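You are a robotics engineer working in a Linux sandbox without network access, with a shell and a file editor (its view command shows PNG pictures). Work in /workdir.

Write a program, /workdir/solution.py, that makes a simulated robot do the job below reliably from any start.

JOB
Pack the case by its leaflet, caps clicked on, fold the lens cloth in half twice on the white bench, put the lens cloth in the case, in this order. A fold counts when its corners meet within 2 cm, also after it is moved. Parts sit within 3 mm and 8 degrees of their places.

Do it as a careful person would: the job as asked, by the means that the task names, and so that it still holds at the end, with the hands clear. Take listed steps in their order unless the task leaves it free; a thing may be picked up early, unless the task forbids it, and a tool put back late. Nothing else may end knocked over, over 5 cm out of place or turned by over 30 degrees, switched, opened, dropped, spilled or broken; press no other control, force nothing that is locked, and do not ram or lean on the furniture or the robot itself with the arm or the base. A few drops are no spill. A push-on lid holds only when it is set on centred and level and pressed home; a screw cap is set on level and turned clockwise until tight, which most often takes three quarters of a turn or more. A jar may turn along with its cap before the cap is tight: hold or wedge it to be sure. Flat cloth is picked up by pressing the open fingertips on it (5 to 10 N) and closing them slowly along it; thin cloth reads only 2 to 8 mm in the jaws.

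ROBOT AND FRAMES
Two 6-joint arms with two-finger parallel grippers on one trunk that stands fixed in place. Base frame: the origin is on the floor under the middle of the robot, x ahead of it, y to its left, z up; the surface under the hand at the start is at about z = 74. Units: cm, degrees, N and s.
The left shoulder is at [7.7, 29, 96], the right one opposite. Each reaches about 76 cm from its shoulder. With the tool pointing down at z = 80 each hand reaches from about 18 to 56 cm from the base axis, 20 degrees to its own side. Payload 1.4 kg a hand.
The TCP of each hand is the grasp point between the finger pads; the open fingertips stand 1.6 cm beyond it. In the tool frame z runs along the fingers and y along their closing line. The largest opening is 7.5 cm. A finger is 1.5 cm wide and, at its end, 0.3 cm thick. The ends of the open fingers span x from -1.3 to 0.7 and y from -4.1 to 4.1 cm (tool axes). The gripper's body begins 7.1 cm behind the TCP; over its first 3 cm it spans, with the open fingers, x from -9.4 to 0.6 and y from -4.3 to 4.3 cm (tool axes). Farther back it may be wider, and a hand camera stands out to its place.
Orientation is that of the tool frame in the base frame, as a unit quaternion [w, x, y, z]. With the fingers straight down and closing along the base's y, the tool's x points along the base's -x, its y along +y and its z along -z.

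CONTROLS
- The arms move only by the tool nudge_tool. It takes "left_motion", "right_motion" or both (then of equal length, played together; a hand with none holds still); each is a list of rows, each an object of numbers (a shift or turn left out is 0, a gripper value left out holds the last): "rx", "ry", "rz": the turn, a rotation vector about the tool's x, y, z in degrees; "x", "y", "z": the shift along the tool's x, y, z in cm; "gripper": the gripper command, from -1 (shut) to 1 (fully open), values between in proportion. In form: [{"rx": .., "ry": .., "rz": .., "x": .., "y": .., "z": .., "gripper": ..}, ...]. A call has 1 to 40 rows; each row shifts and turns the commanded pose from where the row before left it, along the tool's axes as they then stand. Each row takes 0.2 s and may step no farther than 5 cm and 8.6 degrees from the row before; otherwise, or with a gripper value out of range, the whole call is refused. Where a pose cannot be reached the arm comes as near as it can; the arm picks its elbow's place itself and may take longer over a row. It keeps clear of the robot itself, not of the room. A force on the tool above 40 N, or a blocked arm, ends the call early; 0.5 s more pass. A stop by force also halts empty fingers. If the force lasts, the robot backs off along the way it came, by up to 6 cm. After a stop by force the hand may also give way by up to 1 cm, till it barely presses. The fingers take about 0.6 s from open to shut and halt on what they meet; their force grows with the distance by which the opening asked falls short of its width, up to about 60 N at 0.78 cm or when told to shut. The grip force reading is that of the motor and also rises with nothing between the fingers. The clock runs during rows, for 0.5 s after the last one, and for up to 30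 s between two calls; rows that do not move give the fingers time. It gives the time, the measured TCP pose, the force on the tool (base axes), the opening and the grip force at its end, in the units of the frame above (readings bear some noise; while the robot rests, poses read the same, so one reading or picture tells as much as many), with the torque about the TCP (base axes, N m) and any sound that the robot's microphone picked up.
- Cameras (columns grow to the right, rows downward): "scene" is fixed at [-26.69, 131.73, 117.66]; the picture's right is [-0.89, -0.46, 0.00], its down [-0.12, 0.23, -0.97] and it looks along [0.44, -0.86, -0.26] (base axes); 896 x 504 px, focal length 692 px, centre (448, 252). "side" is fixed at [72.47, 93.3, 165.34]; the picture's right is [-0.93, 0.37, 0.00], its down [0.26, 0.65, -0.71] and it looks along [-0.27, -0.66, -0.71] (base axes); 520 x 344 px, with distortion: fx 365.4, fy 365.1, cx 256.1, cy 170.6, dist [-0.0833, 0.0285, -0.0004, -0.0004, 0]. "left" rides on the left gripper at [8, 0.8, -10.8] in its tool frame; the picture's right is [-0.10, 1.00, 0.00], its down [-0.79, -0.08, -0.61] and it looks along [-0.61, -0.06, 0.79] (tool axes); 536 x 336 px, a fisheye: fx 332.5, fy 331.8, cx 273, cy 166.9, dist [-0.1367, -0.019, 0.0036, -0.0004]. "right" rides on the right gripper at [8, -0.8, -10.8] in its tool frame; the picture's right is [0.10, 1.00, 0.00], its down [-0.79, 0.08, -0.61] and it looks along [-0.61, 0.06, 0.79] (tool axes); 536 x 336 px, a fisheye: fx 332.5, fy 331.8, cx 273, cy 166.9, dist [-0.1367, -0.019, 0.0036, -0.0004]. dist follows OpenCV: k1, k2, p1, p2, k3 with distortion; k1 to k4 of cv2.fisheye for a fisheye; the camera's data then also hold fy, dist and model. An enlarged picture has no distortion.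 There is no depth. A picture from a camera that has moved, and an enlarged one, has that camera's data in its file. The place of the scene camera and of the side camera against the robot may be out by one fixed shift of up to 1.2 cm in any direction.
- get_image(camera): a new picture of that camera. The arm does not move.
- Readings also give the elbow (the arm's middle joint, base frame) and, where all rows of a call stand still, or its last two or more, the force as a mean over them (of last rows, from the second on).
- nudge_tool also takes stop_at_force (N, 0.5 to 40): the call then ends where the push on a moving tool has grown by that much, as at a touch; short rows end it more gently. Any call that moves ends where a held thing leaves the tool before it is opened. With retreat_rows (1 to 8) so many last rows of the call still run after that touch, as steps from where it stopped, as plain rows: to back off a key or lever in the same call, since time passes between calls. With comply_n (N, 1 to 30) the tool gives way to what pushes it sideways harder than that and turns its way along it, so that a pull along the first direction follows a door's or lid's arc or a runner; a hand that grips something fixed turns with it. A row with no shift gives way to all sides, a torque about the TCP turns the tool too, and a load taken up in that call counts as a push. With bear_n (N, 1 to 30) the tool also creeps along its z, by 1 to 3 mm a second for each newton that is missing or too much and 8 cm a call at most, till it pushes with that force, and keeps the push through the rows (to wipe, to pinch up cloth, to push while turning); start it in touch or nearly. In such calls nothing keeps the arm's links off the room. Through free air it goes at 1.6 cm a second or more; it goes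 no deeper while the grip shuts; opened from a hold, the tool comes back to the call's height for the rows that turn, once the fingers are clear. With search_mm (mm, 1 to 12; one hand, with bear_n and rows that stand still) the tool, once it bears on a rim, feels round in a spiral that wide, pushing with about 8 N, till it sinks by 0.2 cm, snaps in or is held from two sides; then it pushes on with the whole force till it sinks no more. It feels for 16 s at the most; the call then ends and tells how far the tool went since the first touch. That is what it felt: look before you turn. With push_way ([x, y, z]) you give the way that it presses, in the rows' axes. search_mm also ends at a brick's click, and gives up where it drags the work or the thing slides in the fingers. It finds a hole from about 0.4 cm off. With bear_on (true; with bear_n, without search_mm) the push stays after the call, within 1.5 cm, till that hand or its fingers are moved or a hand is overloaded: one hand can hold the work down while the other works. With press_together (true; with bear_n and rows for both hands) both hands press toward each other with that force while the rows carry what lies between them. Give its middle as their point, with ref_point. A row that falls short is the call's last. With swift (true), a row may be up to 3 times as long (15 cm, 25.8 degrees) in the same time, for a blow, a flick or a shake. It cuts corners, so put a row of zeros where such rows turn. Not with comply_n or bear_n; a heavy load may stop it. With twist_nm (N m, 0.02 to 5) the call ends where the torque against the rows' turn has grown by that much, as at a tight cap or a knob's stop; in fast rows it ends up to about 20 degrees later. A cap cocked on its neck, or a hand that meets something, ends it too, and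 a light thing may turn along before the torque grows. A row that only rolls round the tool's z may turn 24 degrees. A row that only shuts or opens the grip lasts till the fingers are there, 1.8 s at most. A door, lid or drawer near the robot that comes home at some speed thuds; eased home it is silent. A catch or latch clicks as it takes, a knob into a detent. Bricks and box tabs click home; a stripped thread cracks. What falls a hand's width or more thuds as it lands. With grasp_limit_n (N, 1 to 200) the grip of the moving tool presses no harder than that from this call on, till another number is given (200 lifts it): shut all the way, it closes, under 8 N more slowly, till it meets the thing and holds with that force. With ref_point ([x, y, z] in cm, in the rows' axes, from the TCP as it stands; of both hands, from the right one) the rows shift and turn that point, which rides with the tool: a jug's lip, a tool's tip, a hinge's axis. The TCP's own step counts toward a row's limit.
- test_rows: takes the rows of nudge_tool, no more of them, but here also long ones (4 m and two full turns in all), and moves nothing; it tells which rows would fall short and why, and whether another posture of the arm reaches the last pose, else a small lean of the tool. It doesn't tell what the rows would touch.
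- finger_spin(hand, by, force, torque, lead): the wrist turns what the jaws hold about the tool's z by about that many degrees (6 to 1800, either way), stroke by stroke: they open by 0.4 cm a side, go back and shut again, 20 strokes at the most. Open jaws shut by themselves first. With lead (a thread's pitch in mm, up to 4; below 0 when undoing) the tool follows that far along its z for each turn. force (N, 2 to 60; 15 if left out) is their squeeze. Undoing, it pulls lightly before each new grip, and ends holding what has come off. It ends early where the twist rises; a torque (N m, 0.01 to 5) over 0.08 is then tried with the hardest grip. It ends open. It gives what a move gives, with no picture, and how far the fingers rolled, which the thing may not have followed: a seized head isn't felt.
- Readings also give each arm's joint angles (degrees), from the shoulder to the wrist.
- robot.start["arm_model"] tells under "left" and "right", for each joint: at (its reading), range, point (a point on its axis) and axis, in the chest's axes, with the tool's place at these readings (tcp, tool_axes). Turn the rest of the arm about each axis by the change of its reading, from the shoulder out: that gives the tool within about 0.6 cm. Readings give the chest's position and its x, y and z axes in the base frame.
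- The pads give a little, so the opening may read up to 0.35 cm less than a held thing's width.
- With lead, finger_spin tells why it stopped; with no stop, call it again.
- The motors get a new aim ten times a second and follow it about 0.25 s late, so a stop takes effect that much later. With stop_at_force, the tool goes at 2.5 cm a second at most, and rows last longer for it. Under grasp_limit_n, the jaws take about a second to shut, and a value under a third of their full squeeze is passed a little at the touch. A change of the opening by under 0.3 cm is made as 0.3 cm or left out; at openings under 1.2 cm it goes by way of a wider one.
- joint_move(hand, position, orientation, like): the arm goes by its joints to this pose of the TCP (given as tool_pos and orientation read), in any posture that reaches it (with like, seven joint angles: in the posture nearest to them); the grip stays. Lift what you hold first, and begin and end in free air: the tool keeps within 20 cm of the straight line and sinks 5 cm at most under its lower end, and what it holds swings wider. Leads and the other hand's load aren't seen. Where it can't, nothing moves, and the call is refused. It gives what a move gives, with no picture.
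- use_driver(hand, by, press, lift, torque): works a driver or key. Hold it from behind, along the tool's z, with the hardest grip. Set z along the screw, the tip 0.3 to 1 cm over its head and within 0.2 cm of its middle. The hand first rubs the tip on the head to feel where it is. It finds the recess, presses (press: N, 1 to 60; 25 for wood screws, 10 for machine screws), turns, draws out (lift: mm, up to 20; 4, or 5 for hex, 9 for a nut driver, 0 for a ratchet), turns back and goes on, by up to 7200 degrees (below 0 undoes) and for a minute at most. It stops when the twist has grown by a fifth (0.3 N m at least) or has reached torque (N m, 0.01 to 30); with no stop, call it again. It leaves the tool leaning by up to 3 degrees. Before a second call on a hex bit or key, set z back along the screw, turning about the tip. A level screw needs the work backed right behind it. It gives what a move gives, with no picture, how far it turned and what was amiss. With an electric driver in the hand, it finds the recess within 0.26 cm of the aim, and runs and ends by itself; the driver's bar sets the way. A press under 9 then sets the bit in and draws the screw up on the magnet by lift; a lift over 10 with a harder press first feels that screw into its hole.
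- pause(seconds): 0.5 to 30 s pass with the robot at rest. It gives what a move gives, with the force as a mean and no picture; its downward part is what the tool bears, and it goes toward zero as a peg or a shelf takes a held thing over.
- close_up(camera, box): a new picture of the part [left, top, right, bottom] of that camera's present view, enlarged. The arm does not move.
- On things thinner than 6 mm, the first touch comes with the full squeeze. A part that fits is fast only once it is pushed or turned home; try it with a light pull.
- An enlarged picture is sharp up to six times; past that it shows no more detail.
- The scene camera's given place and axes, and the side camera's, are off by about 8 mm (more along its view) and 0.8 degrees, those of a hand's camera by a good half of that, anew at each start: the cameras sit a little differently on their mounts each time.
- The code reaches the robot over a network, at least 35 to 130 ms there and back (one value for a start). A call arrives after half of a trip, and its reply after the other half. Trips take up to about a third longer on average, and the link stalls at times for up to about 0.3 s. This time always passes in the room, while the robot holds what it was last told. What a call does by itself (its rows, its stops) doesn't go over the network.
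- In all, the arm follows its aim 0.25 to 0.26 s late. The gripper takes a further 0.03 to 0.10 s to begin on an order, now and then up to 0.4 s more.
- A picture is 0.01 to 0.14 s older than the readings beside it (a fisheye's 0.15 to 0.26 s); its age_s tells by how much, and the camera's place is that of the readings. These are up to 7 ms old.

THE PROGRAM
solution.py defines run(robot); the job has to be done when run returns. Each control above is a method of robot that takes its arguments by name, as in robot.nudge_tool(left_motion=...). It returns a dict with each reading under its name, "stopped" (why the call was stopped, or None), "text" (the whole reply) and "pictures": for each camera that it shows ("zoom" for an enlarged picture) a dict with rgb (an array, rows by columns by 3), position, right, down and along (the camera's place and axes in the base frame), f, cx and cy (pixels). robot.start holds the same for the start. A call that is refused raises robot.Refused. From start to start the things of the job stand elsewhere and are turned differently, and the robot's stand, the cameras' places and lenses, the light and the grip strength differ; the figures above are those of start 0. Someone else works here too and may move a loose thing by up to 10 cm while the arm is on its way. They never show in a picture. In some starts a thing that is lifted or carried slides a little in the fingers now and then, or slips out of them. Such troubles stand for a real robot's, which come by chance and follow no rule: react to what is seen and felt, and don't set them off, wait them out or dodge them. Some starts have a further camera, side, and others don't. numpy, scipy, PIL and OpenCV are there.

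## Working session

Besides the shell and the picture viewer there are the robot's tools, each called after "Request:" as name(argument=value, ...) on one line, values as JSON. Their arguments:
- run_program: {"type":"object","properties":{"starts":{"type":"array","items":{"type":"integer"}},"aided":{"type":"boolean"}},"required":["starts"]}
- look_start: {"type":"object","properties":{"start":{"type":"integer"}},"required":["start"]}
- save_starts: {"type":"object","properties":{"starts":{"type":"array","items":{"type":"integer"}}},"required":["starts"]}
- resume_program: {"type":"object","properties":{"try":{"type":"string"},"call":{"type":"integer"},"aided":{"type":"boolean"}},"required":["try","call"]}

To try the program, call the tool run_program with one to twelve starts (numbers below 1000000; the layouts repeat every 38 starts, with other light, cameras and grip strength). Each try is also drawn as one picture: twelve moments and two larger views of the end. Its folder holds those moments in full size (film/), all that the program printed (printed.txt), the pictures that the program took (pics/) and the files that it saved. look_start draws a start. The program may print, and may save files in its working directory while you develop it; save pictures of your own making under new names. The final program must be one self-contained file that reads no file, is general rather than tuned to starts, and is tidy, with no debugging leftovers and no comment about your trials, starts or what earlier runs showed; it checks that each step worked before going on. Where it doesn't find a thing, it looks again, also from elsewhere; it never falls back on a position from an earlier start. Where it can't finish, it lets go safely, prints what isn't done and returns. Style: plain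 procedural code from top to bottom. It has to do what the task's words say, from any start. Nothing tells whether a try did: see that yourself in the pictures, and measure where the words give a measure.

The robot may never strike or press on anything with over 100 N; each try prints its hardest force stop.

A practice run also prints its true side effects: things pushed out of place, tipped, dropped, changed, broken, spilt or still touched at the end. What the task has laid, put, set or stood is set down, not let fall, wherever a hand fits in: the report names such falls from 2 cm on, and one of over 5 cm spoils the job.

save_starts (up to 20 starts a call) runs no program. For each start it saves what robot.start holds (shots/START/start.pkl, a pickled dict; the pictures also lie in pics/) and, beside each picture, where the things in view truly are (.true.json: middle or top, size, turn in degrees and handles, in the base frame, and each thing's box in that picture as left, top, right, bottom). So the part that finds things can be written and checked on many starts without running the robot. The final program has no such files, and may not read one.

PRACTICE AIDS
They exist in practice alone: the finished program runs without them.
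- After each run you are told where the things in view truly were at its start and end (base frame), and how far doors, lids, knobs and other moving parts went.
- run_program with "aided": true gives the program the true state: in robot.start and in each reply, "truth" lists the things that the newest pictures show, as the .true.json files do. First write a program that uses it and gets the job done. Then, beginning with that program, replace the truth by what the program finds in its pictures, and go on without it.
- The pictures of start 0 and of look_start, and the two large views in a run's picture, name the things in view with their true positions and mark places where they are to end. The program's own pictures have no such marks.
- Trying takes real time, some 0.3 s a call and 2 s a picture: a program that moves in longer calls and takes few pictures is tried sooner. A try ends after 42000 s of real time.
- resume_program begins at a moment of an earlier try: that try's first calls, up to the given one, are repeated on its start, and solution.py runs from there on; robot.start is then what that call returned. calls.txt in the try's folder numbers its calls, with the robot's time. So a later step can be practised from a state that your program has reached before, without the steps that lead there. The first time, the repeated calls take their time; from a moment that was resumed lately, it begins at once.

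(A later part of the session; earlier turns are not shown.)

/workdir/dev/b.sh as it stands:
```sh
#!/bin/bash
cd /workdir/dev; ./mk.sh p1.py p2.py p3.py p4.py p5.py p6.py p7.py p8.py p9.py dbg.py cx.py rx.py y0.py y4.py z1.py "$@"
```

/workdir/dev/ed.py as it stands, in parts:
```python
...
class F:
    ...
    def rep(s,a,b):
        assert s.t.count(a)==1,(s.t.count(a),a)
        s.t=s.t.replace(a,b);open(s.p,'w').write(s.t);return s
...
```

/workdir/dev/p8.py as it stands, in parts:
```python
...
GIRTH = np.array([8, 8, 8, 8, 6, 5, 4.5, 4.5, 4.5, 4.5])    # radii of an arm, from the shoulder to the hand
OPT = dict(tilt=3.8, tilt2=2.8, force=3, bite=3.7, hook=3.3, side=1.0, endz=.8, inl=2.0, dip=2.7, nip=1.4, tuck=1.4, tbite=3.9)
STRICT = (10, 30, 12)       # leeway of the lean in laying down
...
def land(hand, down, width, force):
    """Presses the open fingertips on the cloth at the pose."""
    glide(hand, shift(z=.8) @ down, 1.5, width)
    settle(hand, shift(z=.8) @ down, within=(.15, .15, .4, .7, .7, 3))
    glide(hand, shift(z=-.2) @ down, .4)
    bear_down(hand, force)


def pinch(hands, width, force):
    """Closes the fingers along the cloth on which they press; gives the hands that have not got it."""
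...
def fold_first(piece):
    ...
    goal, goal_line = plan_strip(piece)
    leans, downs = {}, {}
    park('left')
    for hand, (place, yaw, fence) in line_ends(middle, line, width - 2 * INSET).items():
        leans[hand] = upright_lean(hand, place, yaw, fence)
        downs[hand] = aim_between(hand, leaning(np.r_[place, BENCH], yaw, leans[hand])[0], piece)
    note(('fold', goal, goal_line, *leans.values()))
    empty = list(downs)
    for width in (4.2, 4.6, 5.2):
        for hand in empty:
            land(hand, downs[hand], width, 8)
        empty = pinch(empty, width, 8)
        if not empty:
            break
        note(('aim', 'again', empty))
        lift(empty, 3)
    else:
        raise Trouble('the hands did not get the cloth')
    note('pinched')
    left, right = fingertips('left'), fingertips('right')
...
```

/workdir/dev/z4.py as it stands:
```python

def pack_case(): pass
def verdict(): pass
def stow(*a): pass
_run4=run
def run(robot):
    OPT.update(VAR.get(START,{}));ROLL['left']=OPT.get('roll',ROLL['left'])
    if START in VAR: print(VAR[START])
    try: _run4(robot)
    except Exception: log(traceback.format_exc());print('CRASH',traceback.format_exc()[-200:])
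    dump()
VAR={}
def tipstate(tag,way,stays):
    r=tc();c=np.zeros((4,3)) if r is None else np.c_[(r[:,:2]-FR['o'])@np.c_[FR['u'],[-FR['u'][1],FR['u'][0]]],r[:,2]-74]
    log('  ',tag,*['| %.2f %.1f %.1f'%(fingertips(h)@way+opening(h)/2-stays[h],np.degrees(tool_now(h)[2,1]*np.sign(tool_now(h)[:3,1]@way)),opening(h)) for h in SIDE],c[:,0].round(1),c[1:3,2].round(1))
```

```bash
cd /workdir/dev; cat p3.py; cat p7.py
```

```text
# ---------------------------------------------------------------- moving the arms

SLACK = np.array([.15, .9, .3, .45, .45, .4])       # degrees by which each joint trails its command
STIFFNESS = np.array([1.4, 1.4, 1.4, .175, .175, .175])     # N m per degree


def call(tool_name, **arguments):
    try:
        W['reply'] = getattr(W['robot'], tool_name)(**arguments)
    except W['robot'].Refused as refusal:
        raise Trouble('the robot refused a move: %s' % refusal)
    W['heard'] += ' '.join(line for line in W['reply']['text'].split('\n') if line.startswith('heard'))
    return W['reply']


def path_to(A, B, step=3.0, turn=6.0, least=1):
    """Poses along the straight way from A to B, without A."""
    v = between(A, B)
    n = max(least, int(np.ceil(max(norm(v[:3]) / step, norm(v[3:]) / turn))))
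    return [A @ twist(v * k / n) for k in range(1, n + 1)]


def paths_to(starts, ends, step=3.0, turn=6.0):
    """Straight ways for each hand in ends, all with the same number of poses."""
    n = max(len(path_to(starts[hand], T, step, turn)) for hand, T in ends.items())
    return {hand: path_to(starts[hand], T, step, turn, n) for hand, T in ends.items()}


def send(angles, widths=None, **how):
    """Commands each hand through its list of joint angles; tells whether all rows ran."""
    poses, grips = {hand: [W['command'][hand]] for hand in angles}, []
    for i, row in enumerate(zip(*angles.values())):
        ways = paths_to({hand: way[-1] for hand, way in poses.items()},
                        {hand: forward(hand, q) for hand, q in zip(angles, row)}, 4.9, 8.4)
        for hand, way in ways.items():
            poses[hand] += way
        grips += [{} if widths is None else {'gripper': float(min(2 * widths[i] / FULL_OPEN - 1, 1))}] * len(way)
    for i in range(0, len(grips), 40):
        rows = {hand + '_motion': [dict(zip(('x', 'y', 'z', 'rx', 'ry', 'rz'), map(float, between(A, B))), **grip)
                                   for A, B, grip in zip(way[i:], way[i + 1:], grips[i:i + 40])]
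                for hand, way in poses.items()}
        reply = call('nudge_tool', **rows, **how, grasp_limit_n=max(W['squeeze'][hand] for hand in angles))
        for hand, way in poses.items():
            W['command'][hand] = way[:i + 41][-1]
            if reply['stopped'] or how or 'out of reach' in reply['text']:
                anchor(hand, read_pose(hand))
        if reply['stopped']:
            return False
    return True


def learn_sag(hand, before):
    """Updates the middle of each joint's dead band from a move in free air that began at these angles."""
    q, sag = read_joints(hand), W['sag'][hand]
    lag = joints_for(hand, W['command'][hand]) - q
    found = np.where(abs(q - before) > .12, lag - SLACK * np.sign(q - before), np.clip(sag, lag - SLACK, lag + SLACK))
    W['sag'][hand] = np.clip(sag + .3 * (found - sag), -1.5, 1.5)


def motor_angles(hand, T):
    """What the joints read when the tool really is at the pose, or as near to it as they go."""
    low, high = LIMITS[:, 0] + [1, 1, 16, 1, 1, 1], LIMITS[:, 1] - 1
    q = real = np.clip(joints_for(hand, T), low, high)
    for _ in range(4):
        q = np.clip(real - joint_error(hand, steering(hand, q)), low, high)
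    return q


def anchor(hand, command):
    """Commands a pose by the joints, after which the commanded pose is known exactly."""
    call('joint_move', hand=hand, position=command[:3, 3].tolist(),
         orientation=np.roll(Rotation.from_matrix(command[:3, :3]).as_quat(), 1).tolist())
    W['command'][hand] = command


def follow(ways, width=None, **how):
    """Runs each hand along its list of poses, each joint's command leading by its dead band."""
    angles = {}
    for hand, poses in ways.items():
        q = np.array([read_joints(hand)] + [motor_angles(hand, T) for T in poses])
        angles[hand] = q[1:] + W['sag'][hand] + SLACK * np.tanh(np.diff(q, axis=0) / .05)
    return send(angles, None if width is None else np.broadcast_to(width, len(poses)), **how)


def glide(hand, T, step=3.0, width=None):
    return follow({hand: path_to(tool_now(hand), T, step, 2.5 * step)}, width)


def set_fingers(hand, widths):
    """Runs the fingers through the widths while the arm's command stays."""
    return send({hand: [joints_for(hand, W['command'][hand])] * len(widths)}, widths)


def miss_of(hand, goal, grip):
    """Shift and turn (base axes) still needed to bring the frame grip, which rides on the tool, to the goal."""
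    now = tool_now(hand) @ grip
    v = between(now, goal)
    return np.r_[now[:3, :3] @ v[:3], now[:3, :3] @ v[3:]]


def settle(hand, goal, grip=np.eye(4), within=(.1, .1, .2, 1.5, 1.5, 3), tries=8):
    """Brings the frame grip to the goal although the joints stick and slip, by moving few of them at a time."""
    extra = np.zeros(6)
    for _ in range(tries):
        miss = miss_of(hand, goal, grip) / within
        if max(norm(miss[:2]), *abs(miss[2:])) < 1:
            return True
        q = read_joints(hand)
        now = tool_now(hand)
        J = jacobian(hand, joints_for(hand, now), shift(*(now @ grip)[:3, 3])) / np.array(within)[:, None]
        options = []
        for subset in range(1, 64):
            moving = np.array([subset >> i & 1 for i in range(6)], bool)
            K = J * moving
            step = np.linalg.solve(K.T @ K + .05 * np.eye(6), K.T @ miss)
            step = np.sign(step) * np.maximum(abs(step), np.minimum(SLACK, .3))
            options.append((((miss - K @ step) ** 2).sum() + ((K * np.minimum(SLACK, .3) / 2) ** 2).sum(), step))
        step = min(options, key=lambda option: option[0])[1]
        if not send({hand: [q + step + W['sag'][hand] + np.sign(step) * (SLACK + extra)]}):
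            return False
        learn_sag(hand, q)
        stuck = (step != 0) & ((read_joints(hand) - q) * np.sign(step) < .12)
        extra = np.where(stuck, np.minimum(extra + .1, .6), 0)
    return False


# ---------------------------------------------------------------- keeping clear

def hand_points(width):
    """Points on the outside of the fingers, the palm, the wrist and the camera, in the tool frame."""
    points = []
    for z in (1.6, 1, .3, -.5, -1.5, -2.8, -4.2, -5.6, -7.1):
        front, thick = -.9 + .98 * (z - 1.6), .35 + .22 * (1.6 - z)
        points += [(x, s * (width / 2 + y), z) for x in np.linspace(front, .7, 2 + int((.7 - front) / 1.3))
                   for y in (0, thick) for s in (1, -1)]
    points += [(x, y, z) for x in np.linspace(-9.4, .7, 6) for y in np.linspace(-4.5, 4.5, 7) for z in (-7.1, -10.1)]
    points += [(-4.4 + r * np.cos(t), r * np.sin(t), z) for r, z in ((3.2, -13), (4.5, -16), (4.5, -20), (4.5, -24))
               for t in np.arange(12) * np.pi / 6]
    points += [(x, y, z) for x in (2.5, 4.5, 6.5, 8.3, 10.2) for y in (-2.3, -.8, .8, 2.3) for z in (-10.2, -13)]
    return np.array(points)


def part_points(name):
    return np.vstack([ring_points(0, 0, z, r, 1)[:, :3] for z, r in SHAPE[name] if r > 0])


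def obstacles(points, skip=()):
    """For each of the blocks and discs that the scene is made of: how far beside it the points lie, and its top."""
    def beside(xy, middle, half):
        return np.maximum(abs(xy[..., 0] - middle[0]) - half[0], abs(xy[..., 1] - middle[1]) - half[1])

    yield beside(points, (0, 0), (17, 45)), 85.5                        # the robot's own beam and shoulders
    yield np.hypot(points[..., 0] - 6.5, abs(points[..., 1]) - 30) - 5.5, 140.0
    for name, T in W['scene'].items():
        if name == 'case':
            local = apply(inv(T), points)
            edge = beside(local, (0, 0), CASE_HALF)
            yield edge, BENCH + FOAM_TOP
            yield abs(edge + .18) - .18, BENCH + CASE_RIM
            yield beside(local, (0, 3.08), (CASE_HALF[0], .18)), BENCH + DIVIDER
            for front, top in ((13, 4), (14.5, 8), (16, 13), (18, 28)):     # the leaflet leans back behind the case
                yield beside(local, (front + 20, 3), (20, 28)), BENCH + top
        elif name not in skip:
            outline = np.vstack([SHAPE[name], (SHAPE[name][1:] + SHAPE[name][:-1]) / 2])
            if T[2, 2] > .95:
                distance = norm(points[..., :2] - T[:2, 3])
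                for z, r in outline:
                    if ((outline >= (z, r)).all(1)).sum() == 1:
                        yield distance - r, T[2, 3] + z
            else:
                for z, r in outline:
                    middle = apply(T, [0, 0, z])
                    yield norm(points[..., :2] - middle[:2]) - r, middle[2] + r * norm(T[:2, 2])


def floor_under(points, margin, skip=()):
    """The height of the highest thing within the margin of each point, seen from above."""
    height = np.full(points.shape[:-1], BENCH)
    for distance, top in obstacles(points, skip):
        height[(distance < margin) & (height < top)] = top
    return height


def floor_map(margin, skip=()):
    return floor_under(grid_points(*[np.arange(-100, 100, .4)] * 2), margin, skip).reshape(500, 500)


def on_map(heights, points):
    return heights[tuple(np.clip(points[..., i] * 2.5 + 250.5, 0, 499).astype(int) for i in (0, 1))]


def crowding(clouds, skip=()):
    """For each cloud of points a cost that grows as it nears things; about 1 where it all but touches one."""
    cost = np.exp((BENCH - clouds[..., 2].min(-1)) / .3)
    for distance, top in obstacles(clouds, skip):
        cost += np.exp(np.minimum(-np.maximum(distance, clouds[..., 2] - top).min(-1) / .3, 9))
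    return cost


def placed_points(poses, points):
    return np.einsum('nij,kj->nki', poses[:, :3, :3], points) + poses[:, None, :3, 3]


def heading(T):
    """Yaw and pitch of a tool pose."""
    yaw = np.degrees(np.arctan2(-T[0, 1], T[1, 1]))
    along = rot([0, 0, -yaw]) @ T[:3, 2]
    return np.array([yaw, np.degrees(np.arctan2(along[0], -along[2]))])


def route(hand, A, B, width, load=()):
    """Poses from A to B along the lowest and shortest curve that clears everything, or None.

    load is a held thing's name and points on it, in the tool frame.
    """
    points = np.vstack([hand_points(width), *load[1:]])
    qa, qb = joints_for(hand, A), joints_for(hand, B)
    t = np.linspace(0, 1, 20 + int(max(norm(B[:2, 3] - A[:2, 3]), norm(qb - qa) / 4)))[:, None]
    poses = np.array([forward(hand, q) for q in qa + t * (qb - qa)])
    cloud = placed_points(poses, points) - poses[:, None, :3, 3]
    pulls = np.array([(0, 0)] + [(r * np.cos(a), r * np.sin(a)) for r in (10, 24) for a in np.arange(8) * np.pi / 4])
    ways = (A[:2, 3] + t * t * (3 - 2 * t) * (B[:2, 3] - A[:2, 3]) + 3 * t * (1 - t) ** 2 * pulls[:, None, None]
            + 3 * t * t * (1 - t) * pulls[:, None]).reshape(-1, len(t), 2)
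    run = np.cumsum(norm(np.diff(ways, axis=1, prepend=ways[:, :1])), 1)
    swept = ways[:, :, None] + cloud[..., :2]
    poses, options = np.tile(poses, (len(ways), 1, 1, 1)), []
    for margin, penalty in ((2.2, 0), (1.5, 2), (.9, 6), (.4, 12)):
        need = (on_map(floor_map(margin, load[:1]), swept) + margin - cloud[..., 2]).max(-1)
        need = np.maximum(need, min(A[2, 3], B[2, 3]))
        need[:, [0, -1]] = np.maximum(need[:, [0, -1]], [A[2, 3], B[2, 3]])
        heights = (need[:, None] - np.maximum(abs(run[..., None] - run[:, None]) - 1.2, 0)).max(-1)
        poses[..., :3, 3] = np.dstack([ways, heights])
        room = joint_room(hand, poses).min(1)
        cost = (penalty + .12 * run[:, -1] + heights.max(1) / 2 + heights.mean(1) / 2 + np.maximum(4 - room, 0) / 2
                + np.where(room > min(0, *joint_room(hand, np.array([A, B]))) - 4, 0, np.inf))
        options.append((cost.min(), poses[cost.argmin()].copy()))
        if cost.min() < heights.min() + 12:
            break
    cost, poses = min(options, key=lambda option: option[0])
    if np.isinf(cost):
        return None
    poses = np.array([A] + path_to(A, poses[0], .5) + list(poses) + path_to(poses[-1], B, .5))
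    rows = np.cumsum(np.maximum(norm(np.diff(poses[:, :3, 3], axis=0)) / (2 if load else 3),
                                abs(np.diff(joints_for(hand, poses), axis=0)).max(1) / 7))
    return list(poses[1:][np.diff(np.floor(rows), prepend=0) > 0]) + [B]


def travel(hand, T, width=None, load=()):
    poses = route(hand, tool_now(hand), T, max(opening(hand), width or 0), load)
    if poses is None:
        raise Trouble('there is no free way for the %s hand' % hand)
    if not follow({hand: poses}, width):
        raise Trouble('the %s hand met something on its way' % hand)


def back_off():
    """Lifts the empty hands that are low, after something has gone amiss."""
    for hand in SIDE:
        W['squeeze'][hand] = 200
        if tool_now(hand)[2, 3] < BENCH + 12:
            set_fingers(hand, [max(opening(hand), 4)] * 2)
            glide(hand, shift(z=6) @ tool_now(hand), 1)


def park(hand):
    """Takes the hand out of the way, to where its camera overlooks the case."""
    place = np.array([26, 44 * SIDE[hand], 103])
    target = apply(W['scene'].get('case', shift(55, -20)), [-3, 6, 0])
    travel(hand, tool(place, bearing(target - place), 25), FULL_OPEN)


# ---------------------------------------------------------------- seeing the cloth

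CELL = .25
MAP_X, MAP_Y = np.arange(10, 95, CELL), np.arange(-55, 75, CELL)


def top_view(views, z=BENCH + .15):
    """The bench seen from above, put together from the views, and where any of them shows it."""
    places = grid_points(MAP_X, MAP_Y, z)
    total, sight = np.zeros((len(places), 3)), np.zeros(len(places))
    for view in views:
        pixels, eye = project(view, places), view['camera'][:3, 3] - places
        weight = usable(view, pixels) * (30 * eye[:, 2] / norm(eye) ** 2) ** 6
        total += sample(view['image'], pixels) * weight[:, None]
        sight += weight
    return (total / (sight[:, None] + 1e-12)).reshape(len(MAP_X), len(MAP_Y), 3), sight.reshape(len(MAP_X), -1) > .003


def yellowness(colours):
    """1 for the cloth and 0 for the bench, in light and in shade."""
    red, green, blue = np.moveaxis(colours, -1, 0)
    return np.clip((1 - blue / (green + 1e-3)) / .55, 0, 1) * (green > .7 * red) * (red > .95 * green) * (red > .25)


def find_front(views):
    """The x at which the bench begins."""
    image, seen = top_view(views, BENCH)
    pale = (image.min(2) > .55) & (image.min(2) > .8 * image.max(2)) | (yellowness(image) > .5)
    span = abs(MAP_Y - W['scene']['case'][1, 3] - 10) < 40
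    off = ((seen & ~pale)[:, span].sum(1) >= .7 * seen[:, span].sum(1))
    nearest = min(T[0, 3] for T in W['scene'].values())
    return MAP_X[off & (MAP_X < nearest)].max(initial=17) + 1


def cloth_outline(views):
    """Points around the largest yellow patch, and those of them beyond which nothing is seen."""
    image, seen = top_view(views)
    yellow = (seen & (yellowness(image) > .5)).astype(np.uint8)
    contours = cv2.findContours(cv2.morphologyEx(yellow, cv2.MORPH_OPEN, np.ones((3, 3))), cv2.RETR_EXTERNAL,
                                cv2.CHAIN_APPROX_NONE)[0]
    contour = max(contours, key=cv2.contourArea, default=None)
    if contour is None or cv2.contourArea(contour) * CELL ** 2 < 35:
        return np.zeros((0, 2)), np.zeros((0, 2))
    columns, rows = contour[:, 0].T
    outline = np.c_[MAP_X[rows], MAP_Y[columns]]
    return outline, outline[cv2.erode(seen.astype(np.uint8), np.ones((5, 5)))[rows, columns] == 0]


def rectangle(outline, line=90):
    """The smallest rectangle around the points: middle, the axis nearest to the line, width along it, and length."""
    (x, y), sizes, angle = cv2.minAreaRect(outline.astype(np.float32))
    k = round((line - angle) / 90)
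    return np.array([x, y]), angle + 90 * k, sizes[k % 2] - .5, sizes[1 - k % 2] - .5


def spots(piece, ahead, across):
    """Points of a rectangle, by shares of its half length and half width."""
    middle, line, width, length = piece
    return (middle + np.multiply.outer(ahead, direction(line - 90)) * length / 2
            + np.multiply.outer(across, direction(line)) * width / 2)


def see_cloth(hand, piece):
    """Looks at the cloth, which is thought to be this rectangle, till all of its outline is seen."""
    views, need = [], np.ones(8)
    targets = spots(piece, [-1, -1, -1, 0, 1, 1, 1, 0], [-1, 0, 1, 1, 1, 0, -1, -1])
    for attempt in range(8):
        hand, T, worth = best_view([hand] if attempt < 4 else SIDE, np.c_[targets, np.full(len(need), BENCH)], need)
        use(hand)
        travel(hand, T, FULL_OPEN)
        views.append(look(hand))
        outline, unsure = cloth_outline(views)
        if len(unsure) < .01 * len(outline):
            return outline, views
        need = need * (1 - .8 * worth)
        if len(unsure):
            unsure = unsure[::1 + len(unsure) // 8]
            targets = np.vstack([targets, unsure + 3 * unit(unsure - outline.mean(0))])
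            need = np.r_[need / 3, np.ones(len(unsure))]
    raise Trouble('the cloth is not in plain sight')


def see_edge(view, start, along, inward):
    """How far inward of the stretch from start to start + along the view shows an edge of the cloth, or None."""
    across = np.arange(-3, 3.01, .05)
    places = start + np.linspace(0, 1, 15)[:, None, None] * along + across[:, None] * inward
    pixels = project(view, np.dstack([places, np.full(places.shape[:2], BENCH + .15)]))
    yellow, seen = yellowness(sample(view['image'], pixels)), usable(view, pixels)
    steps = np.where(seen[:, 12:] & seen[:, :-12], yellow[:, 12:] - yellow[:, :-12], 0)
    found = [np.average(across[6:-6], weights=np.maximum(s - .7 * s.max(), 0)) for s in steps if s.max() > .5]
    return np.median(found) if len(found) > 3 else None


def see_corner(view, place, course, leg=1.5, height=.15):
    """The corner of the cloth that lies near the place and points along the course, or None if it is hidden.

    It is the corner of the right angle that just holds the cloth's tip, over legs of the given length.
    """
    steps = np.arange(-3 - leg, 4, .05)
    places = place + steps[:, None, None] * direction(course - 45) + steps[:, None] * direction(course + 45)
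    pixels = project(view, np.dstack([places, np.full(places.shape[:2], BENCH + height)]))
    seen = usable(view, pixels)
    yellow = ((yellowness(sample(view['image'], pixels)) > .5) & seen).astype(np.uint8)
    cells = np.argwhere(cv2.morphologyEx(yellow, cv2.MORPH_OPEN, np.ones((5, 5))))
    if not len(cells):
        return None
    i, j = cells[cells.sum(1) > cells.sum(1).max() - leg / .05].max(0)
    plain = 10 < min(i, j) and max(i, j) < len(steps) - 6 and seen[norm(places - places[i, j]) < .7].all()
    return places[i, j] if plain else None
```

```bash
cd /workdir/dev; grep -n "^OPT" p8_v8.py; grep -n reopen *.py | cut -c1-200; python3 - <<'E'
from ed import *
f=F('p8.py')
f.rep("""    for width in (4.2, 4.6, 5.2):
        for hand in empty:
            land(hand, downs[hand], width, 8)
        empty = pinch(empty, width, 8)""","""    for gape in (4.2, 4.6, 5.2):
        for hand in empty:
            land(hand, downs[hand], gape, 8)
        empty = pinch(empty, gape, 8)""")
E
cat ed.py; grep -n "gape" p8.py
```

```text
11:OPT = dict(tilt=4.5, gape=4.7, out=.9, hook=3.4, side=1.0, endz=.8, inl=2.0, lead=1.3, dip=2.7, nip=1.4, reopen=1)
p8.py:416:    set_fingers('left', widths[-2::-1] if OPT['reopen'] else widths[-1:])
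p8_v8.py:11:OPT = dict(tilt=4.5, gape=4.7, out=.9, hook=3.4, side=1.0, endz=.8, inl=2.0, lead=1.3, dip=2.7, nip=1.4, reopen=1)
p8_v8.py:370:    set_fingers('left', widths[-2::-1] if OPT['reopen'] else widths[-1:])
import sys
class F:
    def __init__(s,p): s.p='/workdir/dev/'+p;s.t=open(s.p).read()
    def rep(s,a,b):
        assert s.t.count(a)==1,(s.t.count(a),a)
        s.t=s.t.replace(a,b);open(s.p,'w').write(s.t);return s
    def fn(s,name,new):
        a=s.t.index('def %s('%name);b=s.t.find('\n\n\n',a);b=len(s.t) if b<0 else b
        s.t=s.t[:a]+new.strip('\n')+(s.t[b:] or '\n');open(s.p,'w').write(s.t)
    def add(s,new): s.t=s.t.rstrip('\n')+'\n\n\n'+new.strip('\n')+'\n\n\n';open(s.p,'w').write(s.t)
322:    for gape in (4.2, 4.6, 5.2):
324:            land(hand, downs[hand], gape, 8)
325:        empty = pinch(empty, gape, 8)
```

```bash
cd /workdir/dev; python3 - <<'E'
from ed import *
f=F('p8.py')
f.rep("tuck=1.4, tbite=3.9)","tuck=1.4, tbite=3.9, reopen=1)")
E
./b.sh z4.py; timeout 500 python3 mock.py 23; cat /tmp/mock/log.txt | ./sq
```

```text
MOCK 23 done 97 calls 238 s sim 48 s real
STAGE PACKED call 34 45.8000000000001 29 None
cost reach the cloth with both hands -.6
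STAGE FLAT call 34 45.8000000000001 30 (array([49.76, 24.71]), 74.53878784179688, 28.199995040893555, 28.199996948242188)
cost lay down the folded cloth 1.9
cost look at the cloth .7
aim right [60.4 10.3] [33.58 18.18] None
cost look at the cloth .5
aim left [67.92 37.48] [40.93 45.31] None
fold [47.18 11.32] -10 [. 35. .] [. 15. .]
STAGE STRIP call 61 124.8000000000009 40 (array([48., 16.]), 80.0, 14.099995613098145, 28.199993133544922)
cost fold the strip 1.4
cost look at the cloth .7
aim right [32.89 11.51] None
cost look at the cloth .7
aim left [35.34 25.39] None
fold [. 35. .] [. 35. .]
 land | -1.5 3.2 4.9 | -1.8 2.6 4.9 [. . . .] [. .]
 close | -.5 3.2 4.9 | -.1 3.8 4.9 [. . . .] [. .]
 close | .0 3.8 4.9 | .0 3.8 4.9 [. . . .] [. .]
 close | -.0 3.8 3.5 | -.0 3.8 3.5 [. . . .] [. .]
 close | .0 2.8 2.4 | .0 2.8 2.4 [. . . .] [. .]
 close | .0 2.8 1.3 | .0 2.8 1.3 [. . . .] [. .]
 close | -.1 2.8 .2 | -.1 2.8 .2 [. . . .] [. .]
aim far [50.53 24.03] None 3.7 -2.0
aim far [50.53 24.03] None 3.7 -2.0
aim far [50.53 24.03] None 3.7 -2.0
aim far [50.53 24.03] None 3.7 -2.0
cost look at the cloth .5
aim tuck [50.53 24.03] None [-10. 5.]
 land | -1.0 4.3 4.9 [. . . .] [. .]
 close | -.1 3.9 4.9 [. . . .] [. .]
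 close | .0 3.8 4.9 [. . . .] [. .]
 close | .0 3.8 3.5 [. . . .] [. .]
 close | -.0 2.8 2.4 [. . . .] [. .]
 close | -.0 2.8 1.3 [. . . .] [. .]
 close | -.1 2.8 .2 [. . . .] [. .]
STAGE PACKET call 122 233.99999999999645 48 (array([42.37, 18.31]), 80.0, 14.099995613098145, 14.099993705749512)
```

Request:
run_program(starts=[1030,1031,1034,1037,1049,1056,1068,1072], aided=true)

```text
start 1030: the program ran to its end; ended at 306 s after 154 calls; force stops 1, the hardest at 40 N; side effects: none; picture: runs/087_start1030/film.png
truly, at the start (base frame, cm): polish tin middle [31.2, -34.3, 75.6], turned -82.0 degrees; eye loupe middle [37.9, -22.4, 75.8], turned -93.0 degrees; lens brush middle [37.7, -28.2, 77.8], turned 51.0 degrees; dust blower middle [34.0, -43.2, 78.6], turned 106.0 degrees; swab tube middle [38.0, -8.8, 77.5], turned -84.0 degrees; lens cleaner middle [29.7, -26.4, 78.1], turned -116.0 degrees; cleaner cap middle [36.3, -3.0, 75.3], turned 171.0 degrees; swab cap middle [28.4, -4.0, 74.7], turned -64.0 degrees; polish cap middle [29.4, -19.3, 74.6], turned -78.0 degrees; lens cloth middle [47.6, 25.7, 74.0], its own corners [[33.2, 40.5, 74.1], [32.8, 12.4, 74.1], [61.1, 11.4, 74.1], [61.6, 39.5, 74.1]], 100% lying open; white bench top [59.0, -1.5, 74.0], turned -90.0 degrees; case top [53.0, -25.9, 74.5], turned -90.0 degrees; blue case middle [53.0, -19.5, 75.2], turned -90.0 degrees
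truly, at the end (base frame, cm): polish tin middle [31.2, -34.3, 75.6], turned -82.0 degrees; eye loupe middle [37.9, -22.4, 75.8], turned -93.0 degrees; lens brush middle [37.7, -28.2, 77.8], turned 51.0 degrees; dust blower middle [34.0, -43.2, 78.6], turned 106.0 degrees; swab tube middle [38.0, -8.8, 77.5], turned -84.0 degrees; lens cleaner middle [29.7, -26.4, 78.1], turned -116.0 degrees; cleaner cap middle [36.3, -3.0, 75.3], turned 171.0 degrees; swab cap middle [28.4, -4.0, 74.7], turned -64.0 degrees; polish cap middle [29.4, -19.3, 74.6], turned -78.0 degrees; lens cloth middle [38.7, 17.9, 74.6], its own corners [[40.6, 29.1, 74.2], [40.6, 22.3, 75.7], [35.0, 18.4, 74.4], [42.0, 26.3, 74.3]], 31% lying open; white bench top [59.0, -1.5, 74.0], turned -90.0 degrees; case top [53.0, -25.9, 74.5], turned -90.0 degrees; lamp hood middle [47.5, 78.0, 76.8], turned -90.0 degrees
fold 1 gap 0.5 0.0 shear -0.6 -0.5 rel2 13.5/13.4 end2 12.1/12.1

start 1031: the program ran to its end; ended at 332 s after 170 calls; force stops 0; side effects: none; picture: runs/087_start1031/film.png
truly, at the start (base frame, cm): polish tin middle [38.4, -30.8, 75.6], turned 38.0 degrees; eye loupe middle [37.1, -14.2, 75.8], turned -1.0 degrees; lens brush middle [30.1, -13.9, 77.8], turned -83.0 degrees; dust blower middle [44.8, -44.4, 78.6], turned 178.0 degrees; swab tube middle [28.4, -23.6, 77.5], turned 72.0 degrees; lens cleaner middle [37.7, -4.5, 78.1], turned 145.0 degrees; cleaner cap middle [31.8, 7.7, 75.3], turned 27.0 degrees; swab cap middle [33.0, 2.2, 74.7], turned 22.0 degrees; polish cap middle [36.9, -22.5, 74.6], turned -29.0 degrees; lens cloth middle [47.9, 27.9, 74.0], its own corners [[32.5, 41.6, 74.1], [34.2, 13.5, 74.1], [62.5, 14.7, 74.1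], [60.8, 42.8, 74.1]], 100% lying open; white bench top [59.0, 3.5, 74.0], turned -90.0 degrees; case top [53.0, -20.9, 74.5], turned -90.0 degrees; blue case middle [53.0, -14.5, 75.2], turned -90.0 degrees
truly, at the end (base frame, cm): polish tin middle [38.4, -30.8, 75.6], turned 38.0 degrees; eye loupe middle [37.1, -14.2, 75.8], turned -1.0 degrees; lens brush middle [30.1, -13.9, 77.8], turned -83.0 degrees; dust blower middle [44.8, -44.4, 78.6], turned 178.0 degrees; swab tube middle [28.4, -23.6, 77.5], turned 72.0 degrees; lens cleaner middle [37.7, -4.5, 78.1], turned 145.0 degrees; cleaner cap middle [39.6, 5.9, 75.3], turned 26.0 degrees; swab cap middle [33.0, 2.2, 74.7], turned 22.0 degrees; polish cap middle [36.9, -22.5, 74.6], turned -29.0 degrees; lens cloth middle [40.2, 21.5, 74.6], its own corners [[46.3, 28.1, 74.1], [43.9, 27.4, 74.7], [35.8, 22.9, 74.6], [45.0, 28.3, 74.1]], 25% lying open; white bench top [59.0, 3.5, 74.0], turned -90.0 degrees; case top [53.0, -20.9, 74.5], turned -90.0 degrees
fold 1 gap 0.4 -0.2 shear -0.4 -0.4 rel2 13.5/13.5 end2 11.7/11.7

start 1034: the program ran to its end; ended at 316 s after 161 calls; force stops 0; side effects: none; picture: runs/087_start1034/film.png
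truly, at the start (base frame, cm): polish tin middle [41.2, -10.8, 75.6], turned -3.0 degrees; eye loupe middle [34.8, -17.7, 75.8], turned 104.0 degrees; lens brush middle [42.3, -1.6, 77.8], turned 65.0 degrees; dust blower middle [47.3, -39.2, 78.6], turned 63.0 degrees; swab tube middle [33.3, -25.2, 77.5], turned -130.0 degrees; lens cleaner middle [42.4, -24.7, 78.1], turned -38.0 degrees; cleaner cap middle [41.7, 9.1, 75.3], turned -91.0 degrees; swab cap middle [32.6, 3.0, 74.7], turned 162.0 degrees; polish cap middle [43.9, -18.2, 74.6], turned 85.0 degrees; lens cloth middle [54.9, 33.3, 74.0], its own corners [[37.9, 45.0, 74.1], [43.0, 17.3, 74.1], [71.0, 22.0, 74.1], [65.9, 49.7, 74.1]], 100% lying open; white bench top [64.0, 8.5, 74.0], turned -90.0 degrees; case top [58.0, -15.9, 74.5], turned -90.0 degrees; blue case middle [58.0, -9.5, 75.2], turned -90.0 degrees
truly, at the end (base frame, cm): polish tin middle [41.2, -10.8, 75.6], turned -3.0 degrees; eye loupe middle [34.8, -17.7, 75.8], turned 104.0 degrees; lens brush middle [42.3, -1.6, 77.8], turned 65.0 degrees; dust blower middle [47.3, -39.2, 78.6], turned 63.0 degrees; swab tube middle [33.3, -25.2, 77.5], turned -130.0 degrees; lens cleaner middle [42.4, -24.7, 78.1], turned -38.0 degrees; cleaner cap middle [41.7, 9.1, 75.3], turned -91.0 degrees; swab cap middle [32.6, 3.0, 74.7], turned 162.0 degrees; polish cap middle [43.9, -18.2, 74.6], turned 85.0 degrees; lens cloth middle [41.5, 21.8, 74.4], its own corners [[49.7, 25.7, 75.4], [49.4, 25.5, 75.2], [48.5, 26.1, 75.5], [49.0, 26.0, 74.1]], 27% lying open; white bench top [64.0, 8.5, 74.0], turned -90.0 degrees; case top [58.0, -15.9, 74.5], turned -90.0 degrees
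fold 1 gap -0.2 -0.1 shear -0.7 -0.7 rel2 2.4/2.3 end2 1.5/1.3

start 1037: the program ran to its end; ended at 291 s after 149 calls; force stops 0; side effects: none; picture: runs/087_start1037/film.png
truly, at the start (base frame, cm): polish tin middle [38.0, -22.0, 75.6], turned -149.0 degrees; eye loupe middle [39.4, -46.9, 75.8], turned -65.0 degrees; lens brush middle [28.4, -19.5, 77.8], turned 173.0 degrees; dust blower middle [30.0, -39.6, 78.6], turned -156.0 degrees; swab tube middle [38.0, -32.6, 77.5], turned -173.0 degrees; lens cleaner middle [34.2, -14.1, 78.1], turned 105.0 degrees; cleaner cap middle [33.0, -5.1, 75.3], turned 153.0 degrees; swab cap middle [38.8, -6.2, 74.7], turned -56.0 degrees; polish cap middle [29.2, -28.3, 74.6], turned 79.0 degrees; lens cloth middle [51.2, 20.3, 74.0], its own corners [[39.4, 37.3, 74.1], [34.4, 9.7, 74.1], [62.2, 4.1, 74.1], [67.3, 31.7, 74.1]], 100% lying open; white bench top [59.0, -6.5, 74.0], turned -90.0 degrees; case top [53.0, -30.9, 74.5], turned -90.0 degrees; blue case middle [53.0, -24.5, 75.2], turned -90.0 degrees
truly, at the end (base frame, cm): polish tin middle [38.0, -22.0, 75.6], turned -149.0 degrees; eye loupe middle [39.4, -46.9, 75.8], turned -65.0 degrees; lens brush middle [28.4, -19.5, 77.8], turned 173.0 degrees; dust blower middle [30.0, -39.6, 78.6], turned -156.0 degrees; swab tube middle [38.0, -32.6, 77.5], turned -173.0 degrees; lens cleaner middle [34.2, -14.1, 78.1], turned 105.0 degrees; cleaner cap middle [33.0, -5.1, 75.3], turned 153.0 degrees; swab cap middle [38.8, -6.2, 74.7], turned -56.0 degrees; polish cap middle [29.2, -28.3, 74.6], turned 79.0 degrees; lens cloth middle [44.5, 15.4, 74.6], its own corners [[52.1, 20.1, 75.8], [50.9, 19.9, 76.6], [50.0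, 19.4, 76.1], [52.3, 20.3, 74.2]], 27% lying open; white bench top [59.0, -6.5, 74.0], turned -90.0 degrees; case top [53.0, -30.9, 74.5], turned -90.0 degrees; lamp hood middle [47.5, 73.0, 76.8], turned -90.0 degrees
fold 1 gap 0.5 -0.9 shear -0.2 -0.2 rel2 3.6/3.6 end2 3.1/2.5

start 1049: the program ran to its end; ended at 294 s after 153 calls; force stops 0; side effects: none; picture: runs/087_start1049/film.png
truly, at the start (base frame, cm): polish tin middle [35.1, -39.2, 75.6], turned 99.0 degrees; eye loupe middle [44.4, -17.0, 75.8], turned 0.0 degrees; lens brush middle [43.0, -9.6, 77.8], turned -24.0 degrees; dust blower middle [37.4, -20.7, 78.6], turned -95.0 degrees; swab tube middle [32.8, -27.6, 77.5], turned -59.0 degrees; lens cleaner middle [43.8, -31.3, 78.1], turned 73.0 degrees; cleaner cap middle [41.1, 3.3, 75.3], turned -56.0 degrees; swab cap middle [33.9, 7.1, 74.7], turned -25.0 degrees; polish cap middle [33.4, -12.1, 74.6], turned 20.0 degrees; lens cloth middle [51.1, 27.5, 74.0], its own corners [[40.8, 45.5, 74.1], [33.4, 18.4, 74.1], [60.6, 10.4, 74.1], [68.1, 37.5, 74.1]], 100% lying open; white bench top [64.0, 3.5, 74.0], turned -90.0 degrees; case top [58.0, -20.9, 74.5], turned -90.0 degrees; blue case middle [58.0, -14.5, 75.2], turned -90.0 degrees
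truly, at the end (base frame, cm): polish tin middle [35.1, -39.2, 75.6], turned 99.0 degrees; eye loupe middle [44.4, -17.0, 75.8], turned 0.0 degrees; lens brush middle [43.0, -9.6, 77.8], turned -24.0 degrees; dust blower middle [37.4, -20.7, 78.6], turned -95.0 degrees; swab tube middle [32.8, -27.6, 77.5], turned -59.0 degrees; lens cleaner middle [43.8, -31.3, 78.1], turned 73.0 degrees; cleaner cap middle [41.1, 3.3, 75.3], turned -56.0 degrees; swab cap middle [33.9, 7.1, 74.7], turned -25.0 degrees; polish cap middle [33.4, -12.1, 74.6], turned 20.0 degrees; lens cloth middle [43.8, 19.1, 74.5], its own corners [[53.5, 21.2, 74.1], [52.1, 21.7, 75.0], [51.1, 21.3, 75.7], [51.2, 20.7, 74.1]], 28% lying open; white bench top [64.0, 3.5, 74.0], turned -90.0 degrees; case top [58.0, -20.9, 74.5], turned -90.0 degrees
fold 1 gap 0.2 0.3 shear -0.9 -0.9 rel2 3.1/3.0 end2 2.9/2.4

start 1056: the program ran to its end; ended at 296 s after 151 calls; force stops 0; side effects: none; picture: runs/087_start1056/film.png
truly, at the start (base frame, cm): polish tin middle [40.2, -47.1, 75.6], turned -83.0 degrees; eye loupe middle [38.0, -30.1, 75.8], turned 155.0 degrees; lens brush middle [36.6, -22.4, 77.8], turned -58.0 degrees; dust blower middle [31.2, -43.0, 78.6], turned -77.0 degrees; swab tube middle [24.5, -21.0, 77.5], turned 141.0 degrees; lens cleaner middle [35.8, -13.5, 78.1], turned 143.0 degrees; cleaner cap middle [41.7, -3.5, 75.3], turned -29.0 degrees; swab cap middle [30.8, -3.3, 74.7], turned 1.0 degrees; polish cap middle [30.8, -22.9, 74.6], turned -96.0 degrees; lens cloth middle [46.5, 15.8, 74.0], its own corners [[27.8, 24.5, 74.1], [37.6, -1.7, 74.1], [64.3, 7.4, 74.1], [54.6, 33.8, 74.1]], 100% lying open; white bench top [59.0, -6.5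, 74.0], turned -90.0 degrees; case top [53.0, -30.9, 74.5], turned -90.0 degrees; blue case middle [53.0, -24.5, 75.2], turned -90.0 degrees
truly, at the end (base frame, cm): polish tin middle [40.2, -47.1, 75.6], turned -83.0 degrees; eye loupe middle [38.0, -30.1, 75.8], turned 155.0 degrees; lens brush middle [36.6, -22.4, 77.8], turned -58.0 degrees; dust blower middle [31.2, -43.0, 78.6], turned -77.0 degrees; swab tube middle [24.5, -21.0, 77.5], turned 141.0 degrees; lens cleaner middle [35.8, -13.5, 78.1], turned 143.0 degrees; cleaner cap middle [41.7, -3.5, 75.3], turned -29.0 degrees; swab cap middle [30.8, -3.3, 74.7], turned 1.0 degrees; polish cap middle [30.8, -22.9, 74.6], turned -96.0 degrees; lens cloth middle [45.7, 13.7, 74.6], its own corners [[55.3, 15.0, 75.6], [53.7, 18.6, 74.1], [43.0, 18.8, 75.2], [54.2, 17.1, 74.1]], 31% lying open; white bench top [59.0, -6.5, 74.0], turned -90.0 degrees; case top [53.0, -30.9, 74.5], turned -90.0 degrees; spot lens middle [37.5, 76.5, 74.5], turned -90.0 degrees
fold 1 gap -0.3 -0.6 shear -0.5 -0.6 rel2 14.5/14.5 end2 12.9/12.9

start 1068: the program ran to its end; ended at 321 s after 179 calls; force stops 1, the hardest at 46 N; side effects: none; picture: runs/087_start1068/film.png
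truly, at the start (base frame, cm): polish tin middle [31.2, -34.3, 75.6], turned -82.0 degrees; eye loupe middle [37.9, -22.4, 75.8], turned -93.0 degrees; lens brush middle [37.7, -28.2, 77.8], turned 51.0 degrees; dust blower middle [34.0, -43.2, 78.6], turned 106.0 degrees; swab tube middle [38.0, -8.8, 77.5], turned -84.0 degrees; lens cleaner middle [29.7, -26.4, 78.1], turned -116.0 degrees; cleaner cap middle [36.3, -3.0, 75.3], turned 171.0 degrees; swab cap middle [28.4, -4.0, 74.7], turned -64.0 degrees; polish cap middle [29.4, -19.3, 74.6], turned -78.0 degrees; lens cloth middle [47.6, 25.7, 74.0], its own corners [[33.2, 40.5, 74.1], [32.8, 12.4, 74.1], [61.1, 11.4, 74.1], [61.6, 39.5, 74.1]], 100% lying open; white bench top [59.0, -1.5, 74.0], turned -90.0 degrees; case top [53.0, -25.9, 74.5], turned -90.0 degrees; blue case middle [53.0, -19.5, 75.2], turned -90.0 degrees
truly, at the end (base frame, cm): polish tin middle [31.2, -34.3, 75.6], turned -82.0 degrees; eye loupe middle [37.9, -22.4, 75.8], turned -93.0 degrees; lens brush middle [37.7, -28.2, 77.8], turned 51.0 degrees; dust blower middle [34.0, -43.2, 78.6], turned 106.0 degrees; swab tube middle [38.0, -8.8, 77.5], turned -84.0 degrees; lens cleaner middle [29.7, -26.4, 78.1], turned -116.0 degrees; cleaner cap middle [36.3, -3.0, 75.3], turned 171.0 degrees; swab cap middle [28.4, -4.0, 74.7], turned -64.0 degrees; polish cap middle [29.4, -19.3, 74.6], turned -78.0 degrees; lens cloth middle [40.2, 15.8, 74.6], its own corners [[44.5, 24.7, 74.8], [42.1, 24.4, 74.7], [37.3, 19.3, 74.7], [43.0, 24.2, 74.2]], 28% lying open; white bench top [59.0, -1.5, 74.0], turned -90.0 degrees; case top [53.0, -25.9, 74.5], turned -90.0 degrees; lamp hood middle [47.5, 78.0, 76.8], turned -90.0 degrees
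fold 1 gap 0.8 -0.0 shear -0.4 -0.3 rel2 9.3/9.3 end2 9.0/9.0

start 1072: the program ran to its end; ended at 328 s after 166 calls; force stops 0; side effects: none; picture: runs/087_start1072/film.png
truly, at the start (base frame, cm): polish tin middle [41.1, -10.8, 75.6], turned -3.0 degrees; eye loupe middle [34.8, -17.7, 75.8], turned 104.0 degrees; lens brush middle [42.3, -1.6, 77.8], turned 65.0 degrees; dust blower middle [47.3, -39.2, 78.6], turned 63.0 degrees; swab tube middle [33.3, -25.3, 77.5], turned -130.0 degrees; lens cleaner middle [42.4, -24.7, 78.1], turned -38.0 degrees; cleaner cap middle [41.7, 9.1, 75.3], turned -91.0 degrees; swab cap middle [32.6, 3.0, 74.7], turned 162.0 degrees; polish cap middle [43.9, -18.2, 74.6], turned 85.0 degrees; lens cloth middle [54.9, 33.3, 74.0], its own corners [[37.9, 45.0, 74.1], [43.1, 17.3, 74.1], [71.0, 22.0, 74.1], [65.9, 49.7, 74.1]], 100% lying open; white bench top [64.0, 8.5, 74.0], turned -90.0 degrees; case top [58.0, -15.9, 74.5], turned -90.0 degrees; blue case middle [58.0, -9.5, 75.2], turned -90.0 degrees
truly, at the end (base frame, cm): polish tin middle [41.1, -10.8, 75.6], turned -3.0 degrees; eye loupe middle [34.8, -17.7, 75.8], turned 104.0 degrees; lens brush middle [42.3, -1.6, 77.8], turned 65.0 degrees; dust blower middle [47.3, -39.2, 78.6], turned 63.0 degrees; swab tube middle [33.3, -25.3, 77.5], turned -130.0 degrees; lens cleaner middle [42.4, -24.7, 78.1], turned -38.0 degrees; cleaner cap middle [41.7, 9.1, 75.3], turned -91.0 degrees; swab cap middle [32.6, 3.0, 74.7], turned 162.0 degrees; polish cap middle [43.9, -18.2, 74.6], turned 85.0 degrees; lens cloth middle [42.6, 20.6, 74.5], its own corners [[52.0, 24.3, 74.6], [48.6, 25.4, 75.3], [48.1, 24.9, 75.0], [49.6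, 24.1, 74.0]], 28% lying open; white bench top [64.0, 8.5, 74.0], turned -90.0 degrees; case top [58.0, -15.9, 74.5], turned -90.0 degrees
fold 1 gap 0.0 0.5 shear -0.9 -0.9 rel2 4.9/4.8 end2 4.0/3.9
```

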